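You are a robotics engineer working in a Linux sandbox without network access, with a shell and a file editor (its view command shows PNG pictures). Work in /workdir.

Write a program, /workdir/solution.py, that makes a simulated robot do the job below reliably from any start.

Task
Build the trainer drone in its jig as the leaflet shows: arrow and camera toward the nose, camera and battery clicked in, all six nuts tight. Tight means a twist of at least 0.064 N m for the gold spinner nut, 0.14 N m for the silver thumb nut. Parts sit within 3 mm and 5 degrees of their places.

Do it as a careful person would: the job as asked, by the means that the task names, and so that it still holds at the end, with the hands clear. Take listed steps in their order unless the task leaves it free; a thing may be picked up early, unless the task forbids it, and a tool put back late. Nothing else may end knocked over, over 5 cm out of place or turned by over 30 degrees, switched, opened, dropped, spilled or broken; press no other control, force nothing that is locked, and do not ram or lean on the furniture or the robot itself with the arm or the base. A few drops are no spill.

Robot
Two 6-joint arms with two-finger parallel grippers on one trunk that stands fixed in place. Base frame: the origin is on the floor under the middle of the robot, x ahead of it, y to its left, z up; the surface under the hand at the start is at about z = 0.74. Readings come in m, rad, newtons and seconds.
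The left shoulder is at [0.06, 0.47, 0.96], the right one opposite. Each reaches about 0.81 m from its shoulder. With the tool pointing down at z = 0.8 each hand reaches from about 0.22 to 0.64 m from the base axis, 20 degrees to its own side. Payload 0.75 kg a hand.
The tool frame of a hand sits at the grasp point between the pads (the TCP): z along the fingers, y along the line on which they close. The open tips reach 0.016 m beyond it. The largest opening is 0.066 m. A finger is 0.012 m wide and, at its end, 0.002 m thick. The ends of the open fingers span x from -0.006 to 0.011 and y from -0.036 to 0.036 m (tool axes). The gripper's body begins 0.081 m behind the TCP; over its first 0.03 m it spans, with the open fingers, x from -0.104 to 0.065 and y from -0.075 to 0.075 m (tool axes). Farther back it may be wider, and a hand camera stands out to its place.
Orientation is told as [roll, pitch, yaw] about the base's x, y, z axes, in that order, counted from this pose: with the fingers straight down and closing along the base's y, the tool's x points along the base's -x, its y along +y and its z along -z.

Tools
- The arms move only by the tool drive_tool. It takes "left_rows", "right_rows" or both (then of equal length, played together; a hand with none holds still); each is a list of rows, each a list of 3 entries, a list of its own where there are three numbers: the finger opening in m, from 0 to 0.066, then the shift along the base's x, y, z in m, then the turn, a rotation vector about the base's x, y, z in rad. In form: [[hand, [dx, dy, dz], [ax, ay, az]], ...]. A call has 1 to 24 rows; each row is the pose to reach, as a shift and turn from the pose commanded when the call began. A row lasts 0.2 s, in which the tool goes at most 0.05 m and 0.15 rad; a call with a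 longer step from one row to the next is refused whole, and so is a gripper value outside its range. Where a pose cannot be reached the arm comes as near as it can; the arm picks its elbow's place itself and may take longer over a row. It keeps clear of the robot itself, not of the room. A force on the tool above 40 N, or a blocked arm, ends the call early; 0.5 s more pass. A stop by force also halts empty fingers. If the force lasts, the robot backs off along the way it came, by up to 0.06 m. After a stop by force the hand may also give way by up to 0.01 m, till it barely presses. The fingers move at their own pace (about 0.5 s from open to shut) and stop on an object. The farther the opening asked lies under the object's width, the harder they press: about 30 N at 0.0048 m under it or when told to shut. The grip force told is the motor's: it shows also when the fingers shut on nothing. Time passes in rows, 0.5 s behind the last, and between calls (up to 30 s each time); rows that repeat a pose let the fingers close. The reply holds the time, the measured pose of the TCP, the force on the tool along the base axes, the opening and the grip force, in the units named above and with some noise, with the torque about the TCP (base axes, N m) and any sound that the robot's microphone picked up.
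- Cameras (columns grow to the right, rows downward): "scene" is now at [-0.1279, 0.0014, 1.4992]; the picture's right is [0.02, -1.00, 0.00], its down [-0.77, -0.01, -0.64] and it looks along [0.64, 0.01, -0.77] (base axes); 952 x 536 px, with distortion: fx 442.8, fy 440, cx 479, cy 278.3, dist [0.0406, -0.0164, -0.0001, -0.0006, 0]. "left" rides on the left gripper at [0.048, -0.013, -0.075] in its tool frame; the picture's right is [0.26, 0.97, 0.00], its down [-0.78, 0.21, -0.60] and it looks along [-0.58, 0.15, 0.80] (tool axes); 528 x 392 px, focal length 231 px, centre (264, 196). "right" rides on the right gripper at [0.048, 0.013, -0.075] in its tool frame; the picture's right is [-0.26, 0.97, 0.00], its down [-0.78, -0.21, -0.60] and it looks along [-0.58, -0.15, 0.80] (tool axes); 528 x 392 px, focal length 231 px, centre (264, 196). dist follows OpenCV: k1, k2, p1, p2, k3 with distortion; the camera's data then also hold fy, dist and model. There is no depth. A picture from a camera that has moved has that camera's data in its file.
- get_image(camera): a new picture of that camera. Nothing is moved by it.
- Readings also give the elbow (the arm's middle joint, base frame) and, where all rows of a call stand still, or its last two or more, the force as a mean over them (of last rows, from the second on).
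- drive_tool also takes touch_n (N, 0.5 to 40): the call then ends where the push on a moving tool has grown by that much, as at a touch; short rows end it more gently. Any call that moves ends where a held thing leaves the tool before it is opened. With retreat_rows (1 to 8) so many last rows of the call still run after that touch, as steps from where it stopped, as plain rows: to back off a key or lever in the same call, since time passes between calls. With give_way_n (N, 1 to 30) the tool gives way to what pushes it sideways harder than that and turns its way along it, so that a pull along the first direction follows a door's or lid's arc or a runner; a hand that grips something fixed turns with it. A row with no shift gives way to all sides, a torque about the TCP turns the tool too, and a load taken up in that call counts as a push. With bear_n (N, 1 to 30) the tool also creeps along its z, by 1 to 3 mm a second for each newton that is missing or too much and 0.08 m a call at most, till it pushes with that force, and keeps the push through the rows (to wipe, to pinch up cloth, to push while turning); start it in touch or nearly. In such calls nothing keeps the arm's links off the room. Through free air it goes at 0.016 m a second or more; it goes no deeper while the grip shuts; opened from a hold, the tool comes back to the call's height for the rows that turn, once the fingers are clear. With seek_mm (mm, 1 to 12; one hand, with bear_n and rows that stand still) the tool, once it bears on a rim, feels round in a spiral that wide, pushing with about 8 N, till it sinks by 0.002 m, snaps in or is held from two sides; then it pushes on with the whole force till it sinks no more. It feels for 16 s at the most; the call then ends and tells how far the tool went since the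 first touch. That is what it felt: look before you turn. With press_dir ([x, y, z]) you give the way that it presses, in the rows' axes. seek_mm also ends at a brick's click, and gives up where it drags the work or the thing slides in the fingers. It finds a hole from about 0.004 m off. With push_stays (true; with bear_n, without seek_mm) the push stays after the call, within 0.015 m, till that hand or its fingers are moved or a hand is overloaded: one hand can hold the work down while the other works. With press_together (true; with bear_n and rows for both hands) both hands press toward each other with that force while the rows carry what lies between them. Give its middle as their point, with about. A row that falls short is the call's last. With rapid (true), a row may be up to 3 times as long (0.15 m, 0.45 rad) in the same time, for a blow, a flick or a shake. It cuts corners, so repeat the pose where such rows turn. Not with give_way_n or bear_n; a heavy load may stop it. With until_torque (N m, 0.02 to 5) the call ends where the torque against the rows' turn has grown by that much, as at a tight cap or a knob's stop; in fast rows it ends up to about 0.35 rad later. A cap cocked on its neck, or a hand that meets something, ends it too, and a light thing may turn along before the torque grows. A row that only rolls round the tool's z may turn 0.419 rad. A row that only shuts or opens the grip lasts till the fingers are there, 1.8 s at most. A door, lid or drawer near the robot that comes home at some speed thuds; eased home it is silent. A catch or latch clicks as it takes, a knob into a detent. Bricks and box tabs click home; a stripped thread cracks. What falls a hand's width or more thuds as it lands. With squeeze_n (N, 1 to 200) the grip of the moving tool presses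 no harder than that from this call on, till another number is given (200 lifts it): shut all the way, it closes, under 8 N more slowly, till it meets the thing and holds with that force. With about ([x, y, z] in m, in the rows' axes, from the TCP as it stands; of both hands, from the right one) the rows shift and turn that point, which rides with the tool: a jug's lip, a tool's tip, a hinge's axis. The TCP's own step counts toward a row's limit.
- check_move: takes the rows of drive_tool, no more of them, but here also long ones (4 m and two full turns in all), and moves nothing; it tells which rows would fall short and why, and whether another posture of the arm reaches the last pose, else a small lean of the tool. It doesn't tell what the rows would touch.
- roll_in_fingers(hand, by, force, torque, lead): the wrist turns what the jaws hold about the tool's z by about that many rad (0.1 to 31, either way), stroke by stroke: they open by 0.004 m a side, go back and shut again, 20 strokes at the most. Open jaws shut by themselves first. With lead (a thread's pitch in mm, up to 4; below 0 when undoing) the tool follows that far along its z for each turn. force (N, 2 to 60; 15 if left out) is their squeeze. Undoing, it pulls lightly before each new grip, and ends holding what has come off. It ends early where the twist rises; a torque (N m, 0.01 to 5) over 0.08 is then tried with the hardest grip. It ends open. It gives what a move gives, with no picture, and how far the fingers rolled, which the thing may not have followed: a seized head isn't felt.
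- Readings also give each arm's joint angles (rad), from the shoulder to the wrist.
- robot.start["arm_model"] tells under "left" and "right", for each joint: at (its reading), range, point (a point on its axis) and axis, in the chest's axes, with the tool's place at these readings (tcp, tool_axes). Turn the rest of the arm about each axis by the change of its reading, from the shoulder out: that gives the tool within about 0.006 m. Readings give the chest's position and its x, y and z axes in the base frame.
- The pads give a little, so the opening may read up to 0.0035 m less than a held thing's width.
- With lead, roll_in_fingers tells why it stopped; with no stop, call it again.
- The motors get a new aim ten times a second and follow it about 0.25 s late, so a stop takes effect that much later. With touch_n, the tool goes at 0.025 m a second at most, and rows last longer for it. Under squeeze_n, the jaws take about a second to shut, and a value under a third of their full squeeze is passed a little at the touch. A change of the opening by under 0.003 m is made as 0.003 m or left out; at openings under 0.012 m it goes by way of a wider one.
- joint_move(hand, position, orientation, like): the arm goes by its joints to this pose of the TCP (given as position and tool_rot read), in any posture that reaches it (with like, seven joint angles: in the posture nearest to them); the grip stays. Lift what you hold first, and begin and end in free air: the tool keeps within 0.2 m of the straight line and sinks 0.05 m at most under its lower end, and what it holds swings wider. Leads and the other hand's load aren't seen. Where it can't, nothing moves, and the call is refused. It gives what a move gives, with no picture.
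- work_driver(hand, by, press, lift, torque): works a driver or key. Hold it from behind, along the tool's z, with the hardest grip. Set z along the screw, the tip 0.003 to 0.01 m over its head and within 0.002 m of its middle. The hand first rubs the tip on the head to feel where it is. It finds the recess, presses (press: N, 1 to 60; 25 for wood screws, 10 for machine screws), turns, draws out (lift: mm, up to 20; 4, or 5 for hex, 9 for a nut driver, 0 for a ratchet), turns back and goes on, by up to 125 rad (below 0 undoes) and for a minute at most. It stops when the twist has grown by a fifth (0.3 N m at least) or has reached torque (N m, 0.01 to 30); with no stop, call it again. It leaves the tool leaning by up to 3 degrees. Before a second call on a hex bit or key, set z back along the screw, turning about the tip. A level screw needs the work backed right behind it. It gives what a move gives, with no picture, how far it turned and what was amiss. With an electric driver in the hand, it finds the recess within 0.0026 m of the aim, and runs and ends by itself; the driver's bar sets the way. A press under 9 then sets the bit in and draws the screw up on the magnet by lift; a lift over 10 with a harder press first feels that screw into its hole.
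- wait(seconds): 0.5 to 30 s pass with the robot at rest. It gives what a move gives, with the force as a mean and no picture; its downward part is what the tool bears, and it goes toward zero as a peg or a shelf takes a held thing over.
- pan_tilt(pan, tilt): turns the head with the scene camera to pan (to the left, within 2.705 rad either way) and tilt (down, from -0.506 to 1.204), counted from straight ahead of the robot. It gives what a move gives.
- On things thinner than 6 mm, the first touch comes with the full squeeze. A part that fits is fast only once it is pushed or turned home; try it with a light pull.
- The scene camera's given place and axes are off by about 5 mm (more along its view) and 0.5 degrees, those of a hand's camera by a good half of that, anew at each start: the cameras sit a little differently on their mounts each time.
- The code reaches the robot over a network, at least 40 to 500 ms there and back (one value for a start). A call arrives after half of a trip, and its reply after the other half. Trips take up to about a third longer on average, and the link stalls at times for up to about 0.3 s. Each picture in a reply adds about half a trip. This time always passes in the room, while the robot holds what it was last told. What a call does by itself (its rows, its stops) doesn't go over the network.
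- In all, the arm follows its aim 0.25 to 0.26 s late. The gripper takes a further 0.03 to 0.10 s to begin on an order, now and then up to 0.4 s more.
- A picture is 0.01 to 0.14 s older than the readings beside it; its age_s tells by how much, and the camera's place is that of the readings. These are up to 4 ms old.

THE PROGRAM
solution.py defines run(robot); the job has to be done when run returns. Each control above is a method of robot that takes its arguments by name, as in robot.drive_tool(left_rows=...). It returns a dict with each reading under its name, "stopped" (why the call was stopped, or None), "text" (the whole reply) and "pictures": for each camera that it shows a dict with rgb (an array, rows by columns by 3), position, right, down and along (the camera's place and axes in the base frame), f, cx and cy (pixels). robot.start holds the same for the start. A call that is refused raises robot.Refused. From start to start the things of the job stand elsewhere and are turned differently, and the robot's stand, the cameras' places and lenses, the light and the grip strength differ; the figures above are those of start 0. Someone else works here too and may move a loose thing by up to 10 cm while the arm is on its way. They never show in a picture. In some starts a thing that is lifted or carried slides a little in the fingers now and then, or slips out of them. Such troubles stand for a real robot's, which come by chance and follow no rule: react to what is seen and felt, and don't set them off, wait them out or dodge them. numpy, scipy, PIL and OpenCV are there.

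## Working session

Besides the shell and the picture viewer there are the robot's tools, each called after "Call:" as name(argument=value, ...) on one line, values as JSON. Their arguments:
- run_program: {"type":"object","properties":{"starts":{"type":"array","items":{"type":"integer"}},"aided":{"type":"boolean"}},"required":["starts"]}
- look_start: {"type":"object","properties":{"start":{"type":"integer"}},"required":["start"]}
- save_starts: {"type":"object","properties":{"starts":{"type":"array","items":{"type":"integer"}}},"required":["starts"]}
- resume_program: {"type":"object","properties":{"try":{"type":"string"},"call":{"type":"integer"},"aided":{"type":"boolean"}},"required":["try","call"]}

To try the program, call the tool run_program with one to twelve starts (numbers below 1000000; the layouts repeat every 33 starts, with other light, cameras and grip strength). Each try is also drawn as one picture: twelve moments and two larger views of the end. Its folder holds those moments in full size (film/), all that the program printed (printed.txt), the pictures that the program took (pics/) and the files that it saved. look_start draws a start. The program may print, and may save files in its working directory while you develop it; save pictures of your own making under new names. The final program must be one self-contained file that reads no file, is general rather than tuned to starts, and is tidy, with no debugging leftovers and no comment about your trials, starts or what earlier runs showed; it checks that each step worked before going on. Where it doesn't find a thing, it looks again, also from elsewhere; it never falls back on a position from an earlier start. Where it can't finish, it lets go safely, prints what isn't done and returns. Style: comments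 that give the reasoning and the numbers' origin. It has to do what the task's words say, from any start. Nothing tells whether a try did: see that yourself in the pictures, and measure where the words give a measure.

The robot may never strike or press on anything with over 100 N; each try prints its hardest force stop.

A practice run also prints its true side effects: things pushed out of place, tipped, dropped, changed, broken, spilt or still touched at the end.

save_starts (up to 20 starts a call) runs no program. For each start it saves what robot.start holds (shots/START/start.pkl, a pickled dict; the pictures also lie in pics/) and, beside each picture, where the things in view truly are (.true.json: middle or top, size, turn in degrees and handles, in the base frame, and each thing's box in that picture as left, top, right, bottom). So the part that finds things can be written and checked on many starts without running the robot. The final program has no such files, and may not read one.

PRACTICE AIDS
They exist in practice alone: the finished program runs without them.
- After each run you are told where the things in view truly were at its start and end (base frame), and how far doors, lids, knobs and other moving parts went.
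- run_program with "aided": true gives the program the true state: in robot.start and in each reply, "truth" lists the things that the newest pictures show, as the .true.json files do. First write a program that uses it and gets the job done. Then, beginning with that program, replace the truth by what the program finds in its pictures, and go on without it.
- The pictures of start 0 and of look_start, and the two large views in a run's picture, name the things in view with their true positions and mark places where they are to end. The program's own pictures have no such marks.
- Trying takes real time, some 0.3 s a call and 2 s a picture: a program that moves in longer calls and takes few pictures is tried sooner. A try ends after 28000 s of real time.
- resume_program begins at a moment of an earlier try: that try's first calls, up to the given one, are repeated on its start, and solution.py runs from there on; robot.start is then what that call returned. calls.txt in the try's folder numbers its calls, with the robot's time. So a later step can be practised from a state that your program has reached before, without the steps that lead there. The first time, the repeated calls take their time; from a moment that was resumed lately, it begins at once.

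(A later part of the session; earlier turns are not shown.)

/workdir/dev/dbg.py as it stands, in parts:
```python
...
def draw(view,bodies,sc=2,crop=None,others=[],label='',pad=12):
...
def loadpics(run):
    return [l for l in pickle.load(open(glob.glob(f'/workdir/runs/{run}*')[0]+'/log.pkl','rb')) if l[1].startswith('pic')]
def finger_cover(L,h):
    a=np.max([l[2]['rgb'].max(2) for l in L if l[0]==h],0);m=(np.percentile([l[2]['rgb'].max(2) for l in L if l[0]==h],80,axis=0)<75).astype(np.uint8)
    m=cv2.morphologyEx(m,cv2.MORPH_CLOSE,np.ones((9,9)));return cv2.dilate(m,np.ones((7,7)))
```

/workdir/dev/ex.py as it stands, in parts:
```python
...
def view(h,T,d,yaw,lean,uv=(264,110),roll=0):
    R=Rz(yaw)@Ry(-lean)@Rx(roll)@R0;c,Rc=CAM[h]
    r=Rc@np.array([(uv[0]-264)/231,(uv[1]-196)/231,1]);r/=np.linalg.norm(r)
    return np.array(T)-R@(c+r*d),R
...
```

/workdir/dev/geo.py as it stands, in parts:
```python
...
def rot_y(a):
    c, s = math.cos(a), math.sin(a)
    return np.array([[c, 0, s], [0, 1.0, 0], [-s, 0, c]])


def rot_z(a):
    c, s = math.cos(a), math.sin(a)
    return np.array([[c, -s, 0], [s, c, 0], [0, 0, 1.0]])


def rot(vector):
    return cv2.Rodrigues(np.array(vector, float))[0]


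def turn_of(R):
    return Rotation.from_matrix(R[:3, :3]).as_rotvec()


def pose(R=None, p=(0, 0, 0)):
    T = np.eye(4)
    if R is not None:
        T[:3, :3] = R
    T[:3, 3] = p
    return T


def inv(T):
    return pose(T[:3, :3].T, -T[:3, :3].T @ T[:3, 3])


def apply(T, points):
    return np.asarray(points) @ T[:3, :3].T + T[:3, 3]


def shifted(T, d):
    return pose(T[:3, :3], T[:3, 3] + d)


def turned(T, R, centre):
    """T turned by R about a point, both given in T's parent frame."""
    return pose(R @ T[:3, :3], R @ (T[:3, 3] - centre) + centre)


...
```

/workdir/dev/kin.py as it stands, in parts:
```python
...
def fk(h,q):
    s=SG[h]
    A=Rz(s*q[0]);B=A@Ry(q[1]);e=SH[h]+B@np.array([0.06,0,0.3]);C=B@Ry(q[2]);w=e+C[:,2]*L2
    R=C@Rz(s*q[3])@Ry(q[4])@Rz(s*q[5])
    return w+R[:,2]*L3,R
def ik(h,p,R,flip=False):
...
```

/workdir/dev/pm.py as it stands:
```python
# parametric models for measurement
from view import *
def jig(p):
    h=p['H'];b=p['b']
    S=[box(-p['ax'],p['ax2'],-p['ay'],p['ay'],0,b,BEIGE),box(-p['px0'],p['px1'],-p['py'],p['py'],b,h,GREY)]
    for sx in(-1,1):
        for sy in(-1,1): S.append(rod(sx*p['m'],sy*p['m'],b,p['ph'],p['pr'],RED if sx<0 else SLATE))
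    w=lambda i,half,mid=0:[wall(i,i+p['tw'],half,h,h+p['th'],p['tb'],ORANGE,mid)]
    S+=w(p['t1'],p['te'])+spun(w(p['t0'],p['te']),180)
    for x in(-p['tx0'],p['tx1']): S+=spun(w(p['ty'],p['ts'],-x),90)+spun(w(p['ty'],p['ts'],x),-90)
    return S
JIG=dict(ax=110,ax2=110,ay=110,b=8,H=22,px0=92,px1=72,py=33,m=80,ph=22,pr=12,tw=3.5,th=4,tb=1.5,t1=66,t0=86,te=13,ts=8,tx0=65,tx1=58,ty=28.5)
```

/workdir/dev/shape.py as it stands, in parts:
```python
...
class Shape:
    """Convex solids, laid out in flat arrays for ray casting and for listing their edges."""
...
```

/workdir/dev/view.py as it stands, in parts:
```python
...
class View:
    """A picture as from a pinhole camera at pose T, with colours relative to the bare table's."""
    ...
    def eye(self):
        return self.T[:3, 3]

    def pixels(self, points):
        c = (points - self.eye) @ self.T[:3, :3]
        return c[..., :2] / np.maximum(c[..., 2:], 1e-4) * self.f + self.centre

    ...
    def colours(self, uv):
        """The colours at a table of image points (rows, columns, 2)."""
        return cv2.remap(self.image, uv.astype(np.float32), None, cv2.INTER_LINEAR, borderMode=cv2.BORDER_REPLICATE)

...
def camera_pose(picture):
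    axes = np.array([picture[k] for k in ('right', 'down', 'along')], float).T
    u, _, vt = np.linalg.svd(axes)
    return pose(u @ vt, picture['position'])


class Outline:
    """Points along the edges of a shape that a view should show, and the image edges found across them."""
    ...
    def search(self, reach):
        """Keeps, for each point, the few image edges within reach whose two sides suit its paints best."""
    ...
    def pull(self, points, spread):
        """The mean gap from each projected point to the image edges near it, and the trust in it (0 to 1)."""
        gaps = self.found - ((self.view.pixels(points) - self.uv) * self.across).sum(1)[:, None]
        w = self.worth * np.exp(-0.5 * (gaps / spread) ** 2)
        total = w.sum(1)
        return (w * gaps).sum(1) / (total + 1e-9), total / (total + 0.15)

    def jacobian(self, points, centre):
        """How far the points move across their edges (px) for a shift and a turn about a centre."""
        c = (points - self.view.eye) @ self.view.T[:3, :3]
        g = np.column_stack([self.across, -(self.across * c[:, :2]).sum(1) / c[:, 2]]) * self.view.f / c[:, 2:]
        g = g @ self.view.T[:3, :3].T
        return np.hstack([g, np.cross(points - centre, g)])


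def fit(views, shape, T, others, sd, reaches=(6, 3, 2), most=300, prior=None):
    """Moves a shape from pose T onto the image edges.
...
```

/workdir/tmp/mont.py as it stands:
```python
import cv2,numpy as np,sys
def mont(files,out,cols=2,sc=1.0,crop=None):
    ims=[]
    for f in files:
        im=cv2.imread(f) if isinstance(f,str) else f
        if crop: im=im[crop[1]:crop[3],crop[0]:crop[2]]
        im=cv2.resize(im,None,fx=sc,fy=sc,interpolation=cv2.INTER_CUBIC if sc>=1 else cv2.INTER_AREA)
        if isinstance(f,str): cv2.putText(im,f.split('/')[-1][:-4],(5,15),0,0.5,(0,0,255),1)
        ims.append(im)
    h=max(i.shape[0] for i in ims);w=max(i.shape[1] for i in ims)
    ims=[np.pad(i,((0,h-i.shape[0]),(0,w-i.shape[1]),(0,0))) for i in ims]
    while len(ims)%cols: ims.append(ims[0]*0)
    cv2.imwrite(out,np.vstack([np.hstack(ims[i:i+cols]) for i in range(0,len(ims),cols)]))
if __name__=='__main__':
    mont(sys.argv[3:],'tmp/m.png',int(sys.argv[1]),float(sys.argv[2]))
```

View /workdir/tmp/m.png

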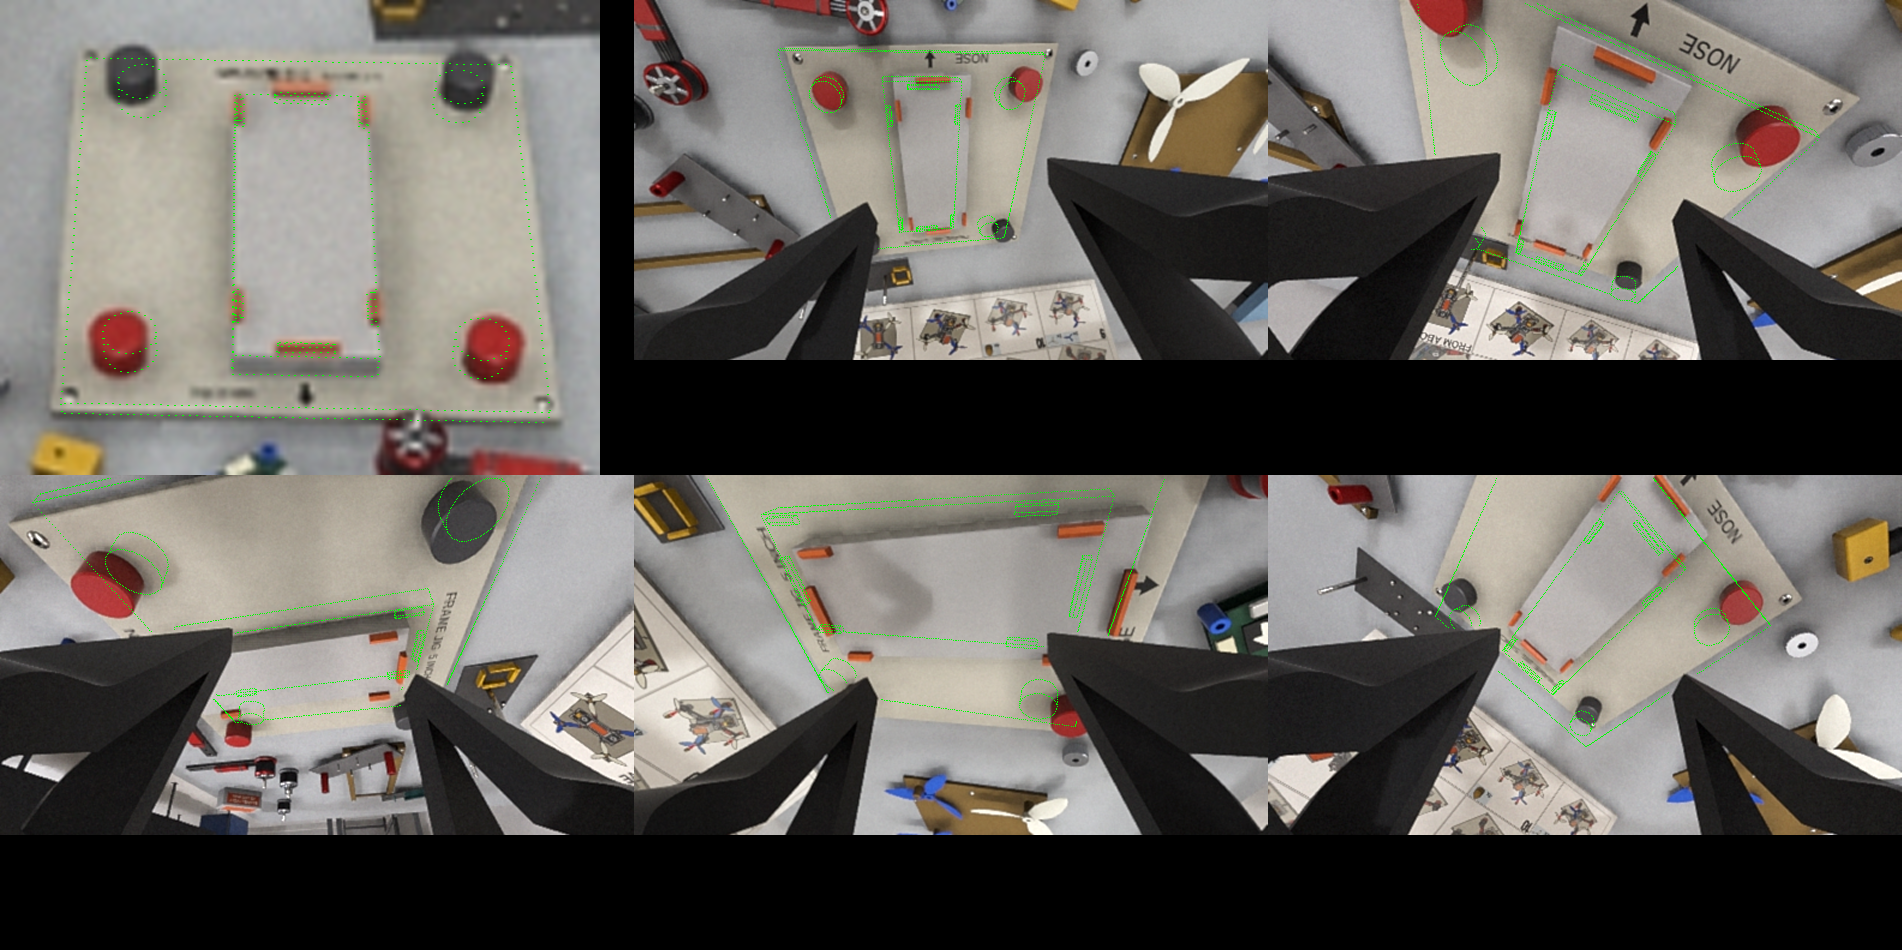

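```bash
cd /workdir; cat > dev/paints.py <<'E'
from geo import *
#--
# Each paint: its colour where the bare table is (1, 1, 1), and the range of brightness that shade and gloss give it.
PAINTS = []


def paint(r, g, b, darkest, brightest):
    PAINTS.append((r, g, b, darkest, brightest))
    return len(PAINTS) - 1


UNKNOWN = paint(1.00, 1.00, 1.00, 0.00, 9.00)
BEIGE = paint(1.12, 1.07, 0.97, 0.45, 1.35)
GREY = paint(1.06, 1.04, 1.02, 0.45, 1.35)
ORANGE = paint(1.25, 0.55, 0.28, 0.35, 0.95)
RED = paint(1.08, 0.26, 0.28, 0.22, 0.80)
SLATE = paint(0.40, 0.40, 0.42, 0.20, 0.70)
CARBON = paint(0.42, 0.41, 0.41, 0.15, 0.62)
CLAMP = paint(0.62, 0.61, 0.61, 0.25, 1.00)
STEEL = paint(1.00, 0.98, 0.95, 0.10, 1.70)
BLACK = paint(0.15, 0.15, 0.15, 0.00, 0.35)
YELLOW = paint(1.05, 0.72, 0.16, 0.30, 1.00)
GOLD = paint(0.85, 0.58, 0.15, 0.20, 1.20)
WOOD = paint(0.75, 0.55, 0.26, 0.25, 0.70)
TEAL = paint(0.22, 0.50, 0.52, 0.15, 0.65)
GREEN = paint(0.18, 0.32, 0.24, 0.10, 0.60)
BLUE = paint(0.28, 0.48, 1.10, 0.30, 0.85)
WHITE = paint(1.35, 1.33, 1.26, 0.90, 1.70)
CREAM = paint(1.20, 1.15, 0.98, 0.70, 1.50)
SILVER = paint(0.95, 0.95, 0.98, 0.40, 1.60)
PAINTS = np.array(PAINTS)


def tone(colour):
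    """Brightness, and two colour differences that hardly change with it."""
    r, g, b = colour[..., 0], colour[..., 1], colour[..., 2]
    light = (r + g + b) / 3
    return light, (r - b) / (light + 0.1), (g - (r + b) / 2) / (light + 0.1)


LIGHT, WARM, LEAF = tone(PAINTS[:, :3])
SCATTER = 0.08 + 0.3 * np.hypot(WARM, LEAF)
SCATTER[UNKNOWN] = 99.0
CONTRAST = 1 - 0.7 * np.eye(len(PAINTS))


def likeness(colour, paints):
    """From 1 where a colour could be that paint to 0 where it could not."""
    light, warm, leaf = tone(colour)
    beyond = np.maximum(0, np.maximum(PAINTS[paints, 3] - light, light - PAINTS[paints, 4]))
    return np.exp(-0.5 * (((warm - WARM[paints]) ** 2 + (leaf - LEAF[paints]) ** 2) / SCATTER[paints] ** 2
                          + (beyond / 0.12) ** 2))


def suits(colour, paints):
    return 0.2 + 0.8 * likeness(colour, paints)
E
cat >> dev/dbg.py <<'E'
def align(v,S,T,others=[],rng=24,st=6,top=6,sd=[.01,.01,.01,.08,.08,.08],rolls=(-0.05,0,0.05)):
    """coarse: turn about the camera to maximise paint likeness"""
    o=Outline(v,S,T,others,400);P=apply(T,o.points);res=[]
    for r in rolls:
      for du in range(-rng,rng+1,st):
        for dv in range(-rng,rng+1,st):
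            R=rot(v.T[:3,:3]@[dv/v.f,du/v.f,r]);uv=v.pixels((P-v.eye)@R.T+v.eye)
            c=v.colours(np.stack([uv-2*o.across,uv+2*o.across]));k=(o.paints!=UNKNOWN)
            w=1+3*(SCATTER[o.paints]>0.2)+2*(LIGHT[o.paints]<0.5)
            res.append(((likeness(c,o.paints)*w*k).sum(),turned(T,R,v.eye)))
    res.sort(key=lambda x:-x[0])
    out=[fit([v],S,t,others,sd,(8,5,3,2)) for _,t in res[:top]]
    return max(out,key=lambda x:x[1])
def bundle(build,p,free,views,Ts,iters=6,reach=(4,3,2,2,2,2),prior=3.0,others=None,ties=None):
    p=dict(p);p0=dict(p);Ts=list(Ts);n=len(free)
    for it in range(iters):
        S=Shape(build(p));D=[Shape(build({**p,k:p[k]+0.01})) for k in free]
        H=np.eye(n)/prior**2;g=np.array([p0[k]-p[k] for k in free])/prior**2;keep=[];rs=[]
        for i,(v,T) in enumerate(zip(views,Ts)):
            o=Outline(v,S,T,others[i] if others else [],600);r=reach[min(it,len(reach)-1)];o.search(r)
            P=apply(T,o.points);sp=max(0.6,0.35*r);gap,tr=o.pull(P,sp);c=apply(T,S.middle);J=o.jacobian(P,c)
            Jp=np.array([((((d.a+0)[o.edge]*(1-o.share[:,None])+d.b[o.edge]*o.share[:,None])-o.points)@T[:3,:3].T*J[:,:3]).sum(1)/0.01 for d in D]).T
            w=tr*o.weight*min(1,o.step/6)/(0.7*sp)**2
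            A=J.T@(J*w[:,None])+np.diag([1e4]*3+[1e2]*3);B=J.T@(Jp*w[:,None]);a=J.T@(gap*w);Ai=np.linalg.inv(A)
            H+=Jp.T@(Jp*w[:,None])-B.T@Ai@B;g+=Jp.T@(gap*w)-B.T@Ai@a;keep.append((Ai,B,a,c));rs.append((tr@o.weight/o.weight.sum(),np.sqrt((gap**2*w).sum()/w.sum())))
        d=np.linalg.solve(H,g)
        for k,x in zip(free,d): p[k]+=x
        for i,(Ai,B,a,c) in enumerate(keep):
            e=Ai@(a-B@d);Ts[i]=shifted(turned(Ts[i],rot(e[3:]),c),e[:3])
        S=Shape(build(p))
        Ts=[fit([v],S,T,others[i] if others else [],[.01]*3+[.1]*3,(2,))[0] for i,(v,T) in enumerate(zip(views,Ts))]
    sd=np.sqrt(np.diag(np.linalg.inv(H)))
    print(' '.join(f'{k}={p[k]:.2f}({s:.2f})' for k,s in zip(free,sd)));print('match',np.round(np.array(rs)[:,0],2),'rms',np.mean(rs,0)[1].round(2))
    return p,Ts
E
cat > tmp/t7.py <<'E'
import sys;sys.path.insert(0,'dev')
from dbg import *;from pm import *
L=loadpics('006');p=dict(JIG,ax=112,ax2=112,ay=112,m=82,ph=26,H=26,t1=68);S=Shape(jig(p));T0=pose(None,[0.514,-0.046,0.74])
cov={h:finger_cover(L,h) for h in('left','right')}
V=[];Ts=[];I=[]
for i in range(1,45):
    v=View(L[i][2],np.array([152,152,154.]));v.covered=cov[L[i][0]]
    T,m,n=align(v,S,T0);V.append(v);Ts.append(T);I.append(i)
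free=[k for k in p if k not in('b',)]
free=[k for k in p if k not in('m','ax2')]
for r in range(2):
    p,Ts=bundle(lambda p:jig({**p,'ax2':p['ax']}),p,free,V,Ts,8,(5,4,4,3,3,2));S=Shape(jig({**p,'ax2':p['ax']}))
    if r==0: Ts=[max([align(v,S,T0),fit([v],S,T,[],[.01]*3+[.1]*3)],key=lambda x:x[1])[0] for v,T in zip(V,Ts)]
pickle.dump((p,Ts),open('tmp/jig.pkl','wb'))
mont([draw(V[i-1],[(S,Ts[i-1])],1.2,(0,0,528,250)) for i in (23,17,11,32,6,40)],'tmp/m.png',3)
E
time python3 tmp/t7.py
```

```text
ax=110.45(0.02) ay=110.42(0.02) b=7.22(0.07) H=22.97(0.07) px0=91.08(0.03) px1=67.38(0.05) py=31.95(0.01) ph=25.35(0.07) pr=12.30(0.01) tw=3.74(0.02) th=5.86(0.04) tb=1.93(0.03) t1=63.68(0.04) t0=86.92(0.03) te=13.86(0.04) ts=7.70(0.03) tx0=66.73(0.04) tx1=52.16(0.05) ty=28.05(0.02)
match [0.49 0.71 0.69 0.68 0.66 0.74 0.69 0.67 0.69 0.67 0.67 0.67 0.71 0.71 0.7  0.71 0.7  0.71 0.72 0.64 0.67 0.74 0.73 0.7  0.72 0.7  0.68 0.74 0.72 0.66 0.4  0.39 0.72 0.7  0.72 0.7  0.77 0.7  0.69
 0.76 0.71 0.74 0.73 0.68] rms 0.35
ax=110.42(0.02) ay=110.41(0.02) b=7.24(0.06) H=22.92(0.06) px0=91.16(0.03) px1=67.37(0.05) py=31.96(0.01) ph=25.32(0.07) pr=12.31(0.01) tw=3.75(0.02) th=5.85(0.04) tb=1.95(0.03) t1=63.68(0.04) t0=86.93(0.03) te=13.89(0.04) ts=7.70(0.03) tx0=66.75(0.04) tx1=52.16(0.05) ty=28.07(0.02)
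match [0.61 0.71 0.69 0.68 0.66 0.73 0.68 0.68 0.69 0.67 0.66 0.67 0.71 0.71 0.7  0.71 0.69 0.71 0.72 0.65 0.67 0.74 0.73 0.7  0.72 0.7  0.68 0.73 0.72 0.67 0.65 0.44 0.72 0.7  0.72 0.7  0.77 0.7  0.69
 0.76 0.71 0.74 0.74 0.68] rms 0.34
real	0m29.209s
user	0m28.847s
sys	0m0.243s
```

View /workdir/tmp/m.png

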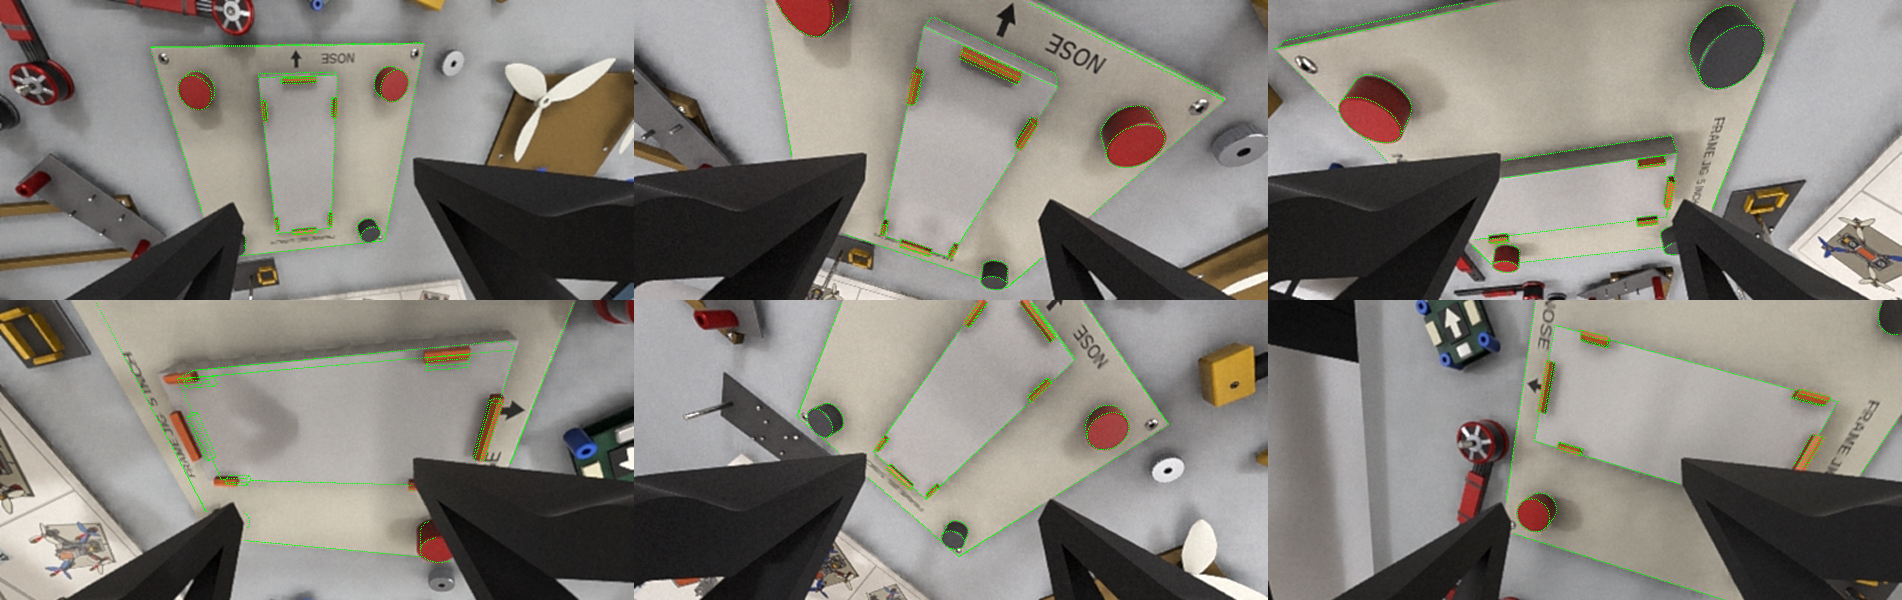

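```bash
cd /workdir; cat > tmp/t8.py <<'E'
import sys;sys.path.insert(0,'dev')
from dbg import *;from pm import *
import kin
from scipy.optimize import least_squares
L=loadpics('006');p,Ts=pickle.load(open('tmp/jig.pkl','rb'));k=83.1/82
D={'left':[],'right':[]}
for i in range(1,45):
    if i in(1,32): continue
    h=L[i][0];C=camera_pose(L[i][2]);J=inv(Ts[i-1])@C;J[:3,3]*=k;J[2,3]+=0.0007
    T=pose(L[i][3][1],L[i][3][0]);D[h].append((J,T,inv(T)@C,kin.ik(h,T[:3,3],T[:3,:3])))
def tw(x): return pose(rot(x[3:6]),x[:3])
for h in D:
    M=np.array([d[2] for d in D[h]]);print(h,M.mean(0)[:3],M.std(0).max())
    for J,T,m,q in D[h][:8]:
        E=pose(None,[0.512,-0.047,0.74])@J@inv(m);print(q.round(2),((E[:3,3]-T[:3,3])*1000).round(1),np.degrees(turn_of(E@inv(T))).round(1),np.degrees(turn_of(inv(T)@E)).round(1))
def grav(q):
    a=q[1];b=q[1]+q[2];R=rot_y(b)@rot_z(q[3])@rot_y(q[4]);z=R[:,2];fa=rot_y(b)[:,2];ax=(rot_y(b)@rot_z(q[3]))[:,1]
    t=np.cross(z,-UP)
    return np.array([0,0.3*np.sin(a+.197)+0.22*np.sin(b)+0.06*t[1],0.22*np.sin(b)+0.06*t[1],t@fa,t@ax,0])
for mode in range(4):
  def res(x):
    Tj=pose(rot_z(x[2]),[x[0],x[1],0.74]);r=[]
    for n,h in enumerate(D):
        y=x[3+n*30:33+n*30]
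        for J,T,m,q in D[h]:
            dq=y[:6]*1
            if mode>=2: dq=dq+y[12:18]*grav(q)
            pp,R=kin.fk(h,q+dq);E=pose(R,pp)
            if mode>=1: E=E@tw(y[6:12])
            if mode>=3: E=tw(y[18:24])@E
            E=inv(E)@Tj@J@inv(m);r+=list(E[:3,3]*1000)+list(np.degrees(turn_of(E))*3)
    return np.r_[r,x[3:]*3]
  s=least_squares(res,np.r_[0.512,-0.047,0,np.zeros(60)]);r=s.fun[:-60].reshape(-1,6)
  print(mode,'rms',(r.std(0)/[1,1,1,3,3,3]).round(2),s.x[:3]);print(s.x[3:27].reshape(4,6)[:mode+1]);print(s.x[33:57].reshape(4,6)[:mode+1])
print((r/[1,1,1,3,3,3]).round(1)[::3])
E
time python3 tmp/t8.py
```

```text
left [[ 0.2579 -0.7757 -0.5761  0.0478]
 [ 0.9662  0.2066  0.1542 -0.0125]
 [-0.0006 -0.5964  0.8027 -0.0744]] 0.0024817946308954113
[ 1.12  0.94  0.78 -0.56  1.36  1.  ] [ 9.9 -2.1  1.8] [ 0.7 -3.7  0.2] [-1.7 -3.4 -0.4]
[ 0.76  0.61  1.27  0.26  0.8  -0.82] [ 2.5 -1.1 -6.4] [ 1.7 -1.3 -0.2] [-1.2  1.5  1.1]
[ 1.17  0.97  0.76 -0.45  1.36  1.43] [11.2 -0.7  0.9] [ 1.  -3.7  0.3] [-0.4 -3.8 -0.2]
[ 0.68  0.95  0.89  0.4   1.25 -1.56] [ 2.8  2.7 -7.1] [ 2.8 -1.1  0.2] [ 0.4  3.  -0.3]
[ 0.9   0.94  0.57 -0.01  1.35  1.35] [ 9.2  0.4 -3.8] [ 2.2 -2.8  1.3] [-0.9 -3.7 -0.3]
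[ 1.08  0.9   0.84 -0.51  1.14 -1.31] [ 6.6  1.  -0.7] [ 0.7 -2.5  0.2] [-0.8  2.5  0.3]
[ 0.8   0.41  1.64  0.36  0.56 -0.2 ] [ 2.9 -1.6 -3.4] [ 1.7 -0.9 -0.7] [-1.3  0.7  1.4]
[ 1.04  0.77  0.99 -0.18  0.86 -0.11] [ 5.1 -0.9 -2.9] [ 0.9 -2.  -0.1] [-1.9  0.   1.1]
right [[-0.2539 -0.7761 -0.5772  0.0481]
 [ 0.9672 -0.2043 -0.1509  0.0127]
 [-0.0008 -0.5966  0.8025 -0.0742]] 0.0020528531174628965
[0.84 0.58 1.09 0.04 1.28 0.55] [ 7.6 -7.2 -1.1] [-0.5  3.1 -1.3] [-0.2  2.9  1.7]
[ 0.8   0.63  1.16 -0.05  1.04  0.24] [ 8.9 -9.2 -2.7] [-0.   3.1 -1.8] [-1.   2.6  2.2]
[ 0.76  0.63  1.06 -0.07  1.31 -1.12] [10.9 -6.6 -1.8] [ 0.2  3.  -1.6] [-2.8 -0.9  1.7]
[ 0.41  0.62  1.13  0.48  1.44 -1.41] [10.6 -1.8  2.4] [ 1.3  2.9 -0.4] [-2.2 -1.9  1.3]
[ 0.95  0.28  1.95 -0.56  0.47  1.3 ] [ 14.5 -12.5  -5.7] [-1.   2.1 -3.5] [2.5 1.5 3. ]
[0.77 0.69 0.86 0.09 1.51 1.49] [ 5.3 -4.   0.5] [-0.4  3.1 -0.8] [2.3 2.  1.2]
[ 0.73  0.56  1.13  0.05  1.36 -0.53] [ 9.5 -7.2 -0.9] [ 0.3  3.  -1.3] [-2.8  0.7  1.6]
[ 0.38  0.95  0.7   0.58  1.49 -1.98] [11.3 -2.4  2.9] [1.5 3.  0.1] [-0.9 -3.   1.2]
0 rms [1.63 1.13 0.72 0.14 0.22 0.09] [ 0.5015 -0.0502 -0.0151]
[[ 0.0229  0.0052  0.0021 -0.0577 -0.0028  0.0276]]
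[[-0.0206 -0.0012  0.0032  0.0366  0.0381  0.0148]]
1 rms [0.56 0.46 0.6  0.1  0.18 0.08] [ 0.5007 -0.0513 -0.0096]
[[ 0.0241 -0.0012  0.0058 -0.0581  0.0011  0.017 ]
 [-0.001  -0.0017  0.003  -0.0008 -0.0075 -0.017 ]]
[[-0.0209 -0.0005 -0.0026  0.0372  0.045   0.0048]
 [ 0.0025 -0.002   0.001   0.0026 -0.0031  0.0048]]
2 rms [0.49 0.44 0.58 0.11 0.18 0.09] [ 0.5008 -0.0512 -0.0095]
[[ 0.0241 -0.0099  0.0013 -0.0583 -0.0007  0.017 ]
 [-0.001  -0.0017  0.0033 -0.0006 -0.0076 -0.017 ]
 [-0.      0.0159  0.023  -0.0005  0.0077  0.    ]]
[[-0.0209 -0.0035  0.0057  0.0372  0.0451  0.0049]
 [ 0.0025 -0.002   0.0013  0.0024 -0.0032  0.0049]
 [-0.      0.0063 -0.0408  0.0009  0.0067  0.    ]]
3 rms [0.39 0.33 0.53 0.1  0.14 0.08] [ 0.5008 -0.0478  0.0107]
[[ 0.0046 -0.0083  0.0009 -0.0537 -0.0019  0.0179]
 [-0.0011 -0.0018  0.0036  0.0015 -0.0079 -0.0179]
 [-0.      0.0058  0.0218 -0.0034  0.0076  0.    ]
 [-0.008   0.0046 -0.0032  0.0094 -0.0023 -0.0006]]
[[-0.0029  0.0027  0.0026  0.0376  0.0422  0.0039]
 [ 0.0026 -0.002   0.0024  0.0023 -0.0038  0.0039]
 [-0.      0.0005 -0.025   0.0037  0.0083 -0.    ]
 [ 0.008  -0.0046  0.003   0.0006 -0.0005  0.0006]]
[[ 0.3 -0.4 -0.2 -0.2  0.1 -0. ]
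 [-0.   0.3  0.3  0.   0.1 -0.1]
 [-0.6  0.4 -1.3  0.1  0.3 -0.1]
 [ 0.   0.2 -0.4  0.  -0.  -0.2]
 [ 0.7  0.2 -0.1  0.2 -0.1 -0.1]
 [-0.5 -0.2 -0.6 -0.1  0.2 -0.2]
 [-0.6  0.1 -1.4  0.   0.5  0.1]
 [-0.4  0.1 -0.1  0.1  0.1  0. ]
 [-0.6 -0.3  0.7 -0.   0.1 -0.1]
 [ 0.1 -0.2  0.6  0.  -0.1  0. ]
 [-0.1 -0.4  0.1 -0.  -0.   0.1]
 [ 0.4  0.  -0.   0.  -0.   0.1]
 [ 0.2 -0.1 -0.6 -0.1  0.   0. ]
 [-0.1 -0.2 -0.1 -0.  -0.  -0.1]]
real	0m6.875s
user	0m8.328s
sys	0m0.121s
```

```bash
cd /workdir
cat > tmp/cal6.py <<'E'
import sys;sys.path.insert(0,'dev')
from dbg import *
import kin
L=loadpics('006');cov={h:finger_cover(L,h) for h in('left','right')}
X={'left':([0.0241,-0.0012,0.0058,-0.0581,0.0011,0.017],[-0.001,-0.0017,0.003,-0.0008,-0.0075,-0.017]),'right':([-0.0209,-0.0005,-0.0026,0.0372,0.045,0.0048],[0.0025,-0.002,0.001,0.0026,-0.0031,0.0048])}
def V(i):
    h=L[i][0];T=pose(L[i][3][1],L[i][3][0]);m=inv(T)@camera_pose(L[i][2]);q=kin.ik(h,T[:3,3],T[:3,:3]);pp,R=kin.fk(h,q+X[h][0]);y=np.array(X[h][1])
    G=pose(None,[0.512,-0.047,0])@pose(rot_z(0.0096))@pose(None,[-0.5007,0.0513,0])
    v=View(L[i][2],np.array([152,152,154.]),G@pose(R,pp)@pose(rot(y[3:]),y[:3])@m);v.covered=cov[h];return v
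def P(x,y,z,yaw,tilt=None): return pose(rot_z(np.radians(yaw)),[x,y,z])
def rect(v,T,z,xr,yr,s=6):
    xs=np.arange(xr[0],xr[1],1/s);ys=np.arange(yr[1],yr[0],-1/s);g=np.stack([*np.meshgrid(xs,ys),np.full((len(ys),len(xs)),z)],-1)/1000
    im=cv2.remap(v.image,v.pixels(apply(T,g)).astype(np.float32),None,cv2.INTER_CUBIC);im=np.clip(im[...,::-1]*185,0,255).astype(np.uint8).copy()
    for x in range(xr[0],xr[1],10):
        cv2.putText(im,str(x),(int((x-xr[0])*s)+2,10),0,0.35,(0,0,255),1)
        for y in range(yr[0],yr[1]+1,10): cv2.drawMarker(im,(int((x-xr[0])*s),int((yr[1]-y)*s)),(0,255,0) if x and y else (255,0,255),0,5)
    return im
E
cat > tmp/t9.py <<'E'
from cal6 import *
Tb=P(0.665,-0.165,0.74,-86)@pose(None,[0.012,0,0])
mont([rect(V(51),Tb,2.5,(-90,70),(-30,30)),rect(V(55),P(0.533,-0.26,0.75,32),2.5,(-70,70),(-30,30)),rect(V(66),P(0.642,-0.459,0.747,6),2.5,(-70,70),(-30,30)),
 rect(V(72),P(0.364,-0.246,0.74,-1),5,(-70,70),(-30,30)),np.hstack([rect(V(i),P(0.345,-0.029,0.74,-146),14,(-30,20),(-30,30)) for i in(96,100,95)]),np.hstack([rect(V(87),P(0.323,-0.381,0.74,135),32,(-50,50),(-30,30)),rect(V(107),P(0.354,0.054,0.74,157),22,(-30,30),(-30,30))]),
 rect(V(121),P(0.586,0.329,0.76,0),4,(-70,70),(-60,60),3),np.hstack([rect(V(111),P(0.523,0.429,0.74,0),13,(-20,20),(-20,20),8),rect(V(119),P(0.355,0.12,0.74,0),6,(-20,20),(-20,20),8)])],'tmp/m.png',2)
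E
python3 tmp/t9.py
```

```text
(no output)
```

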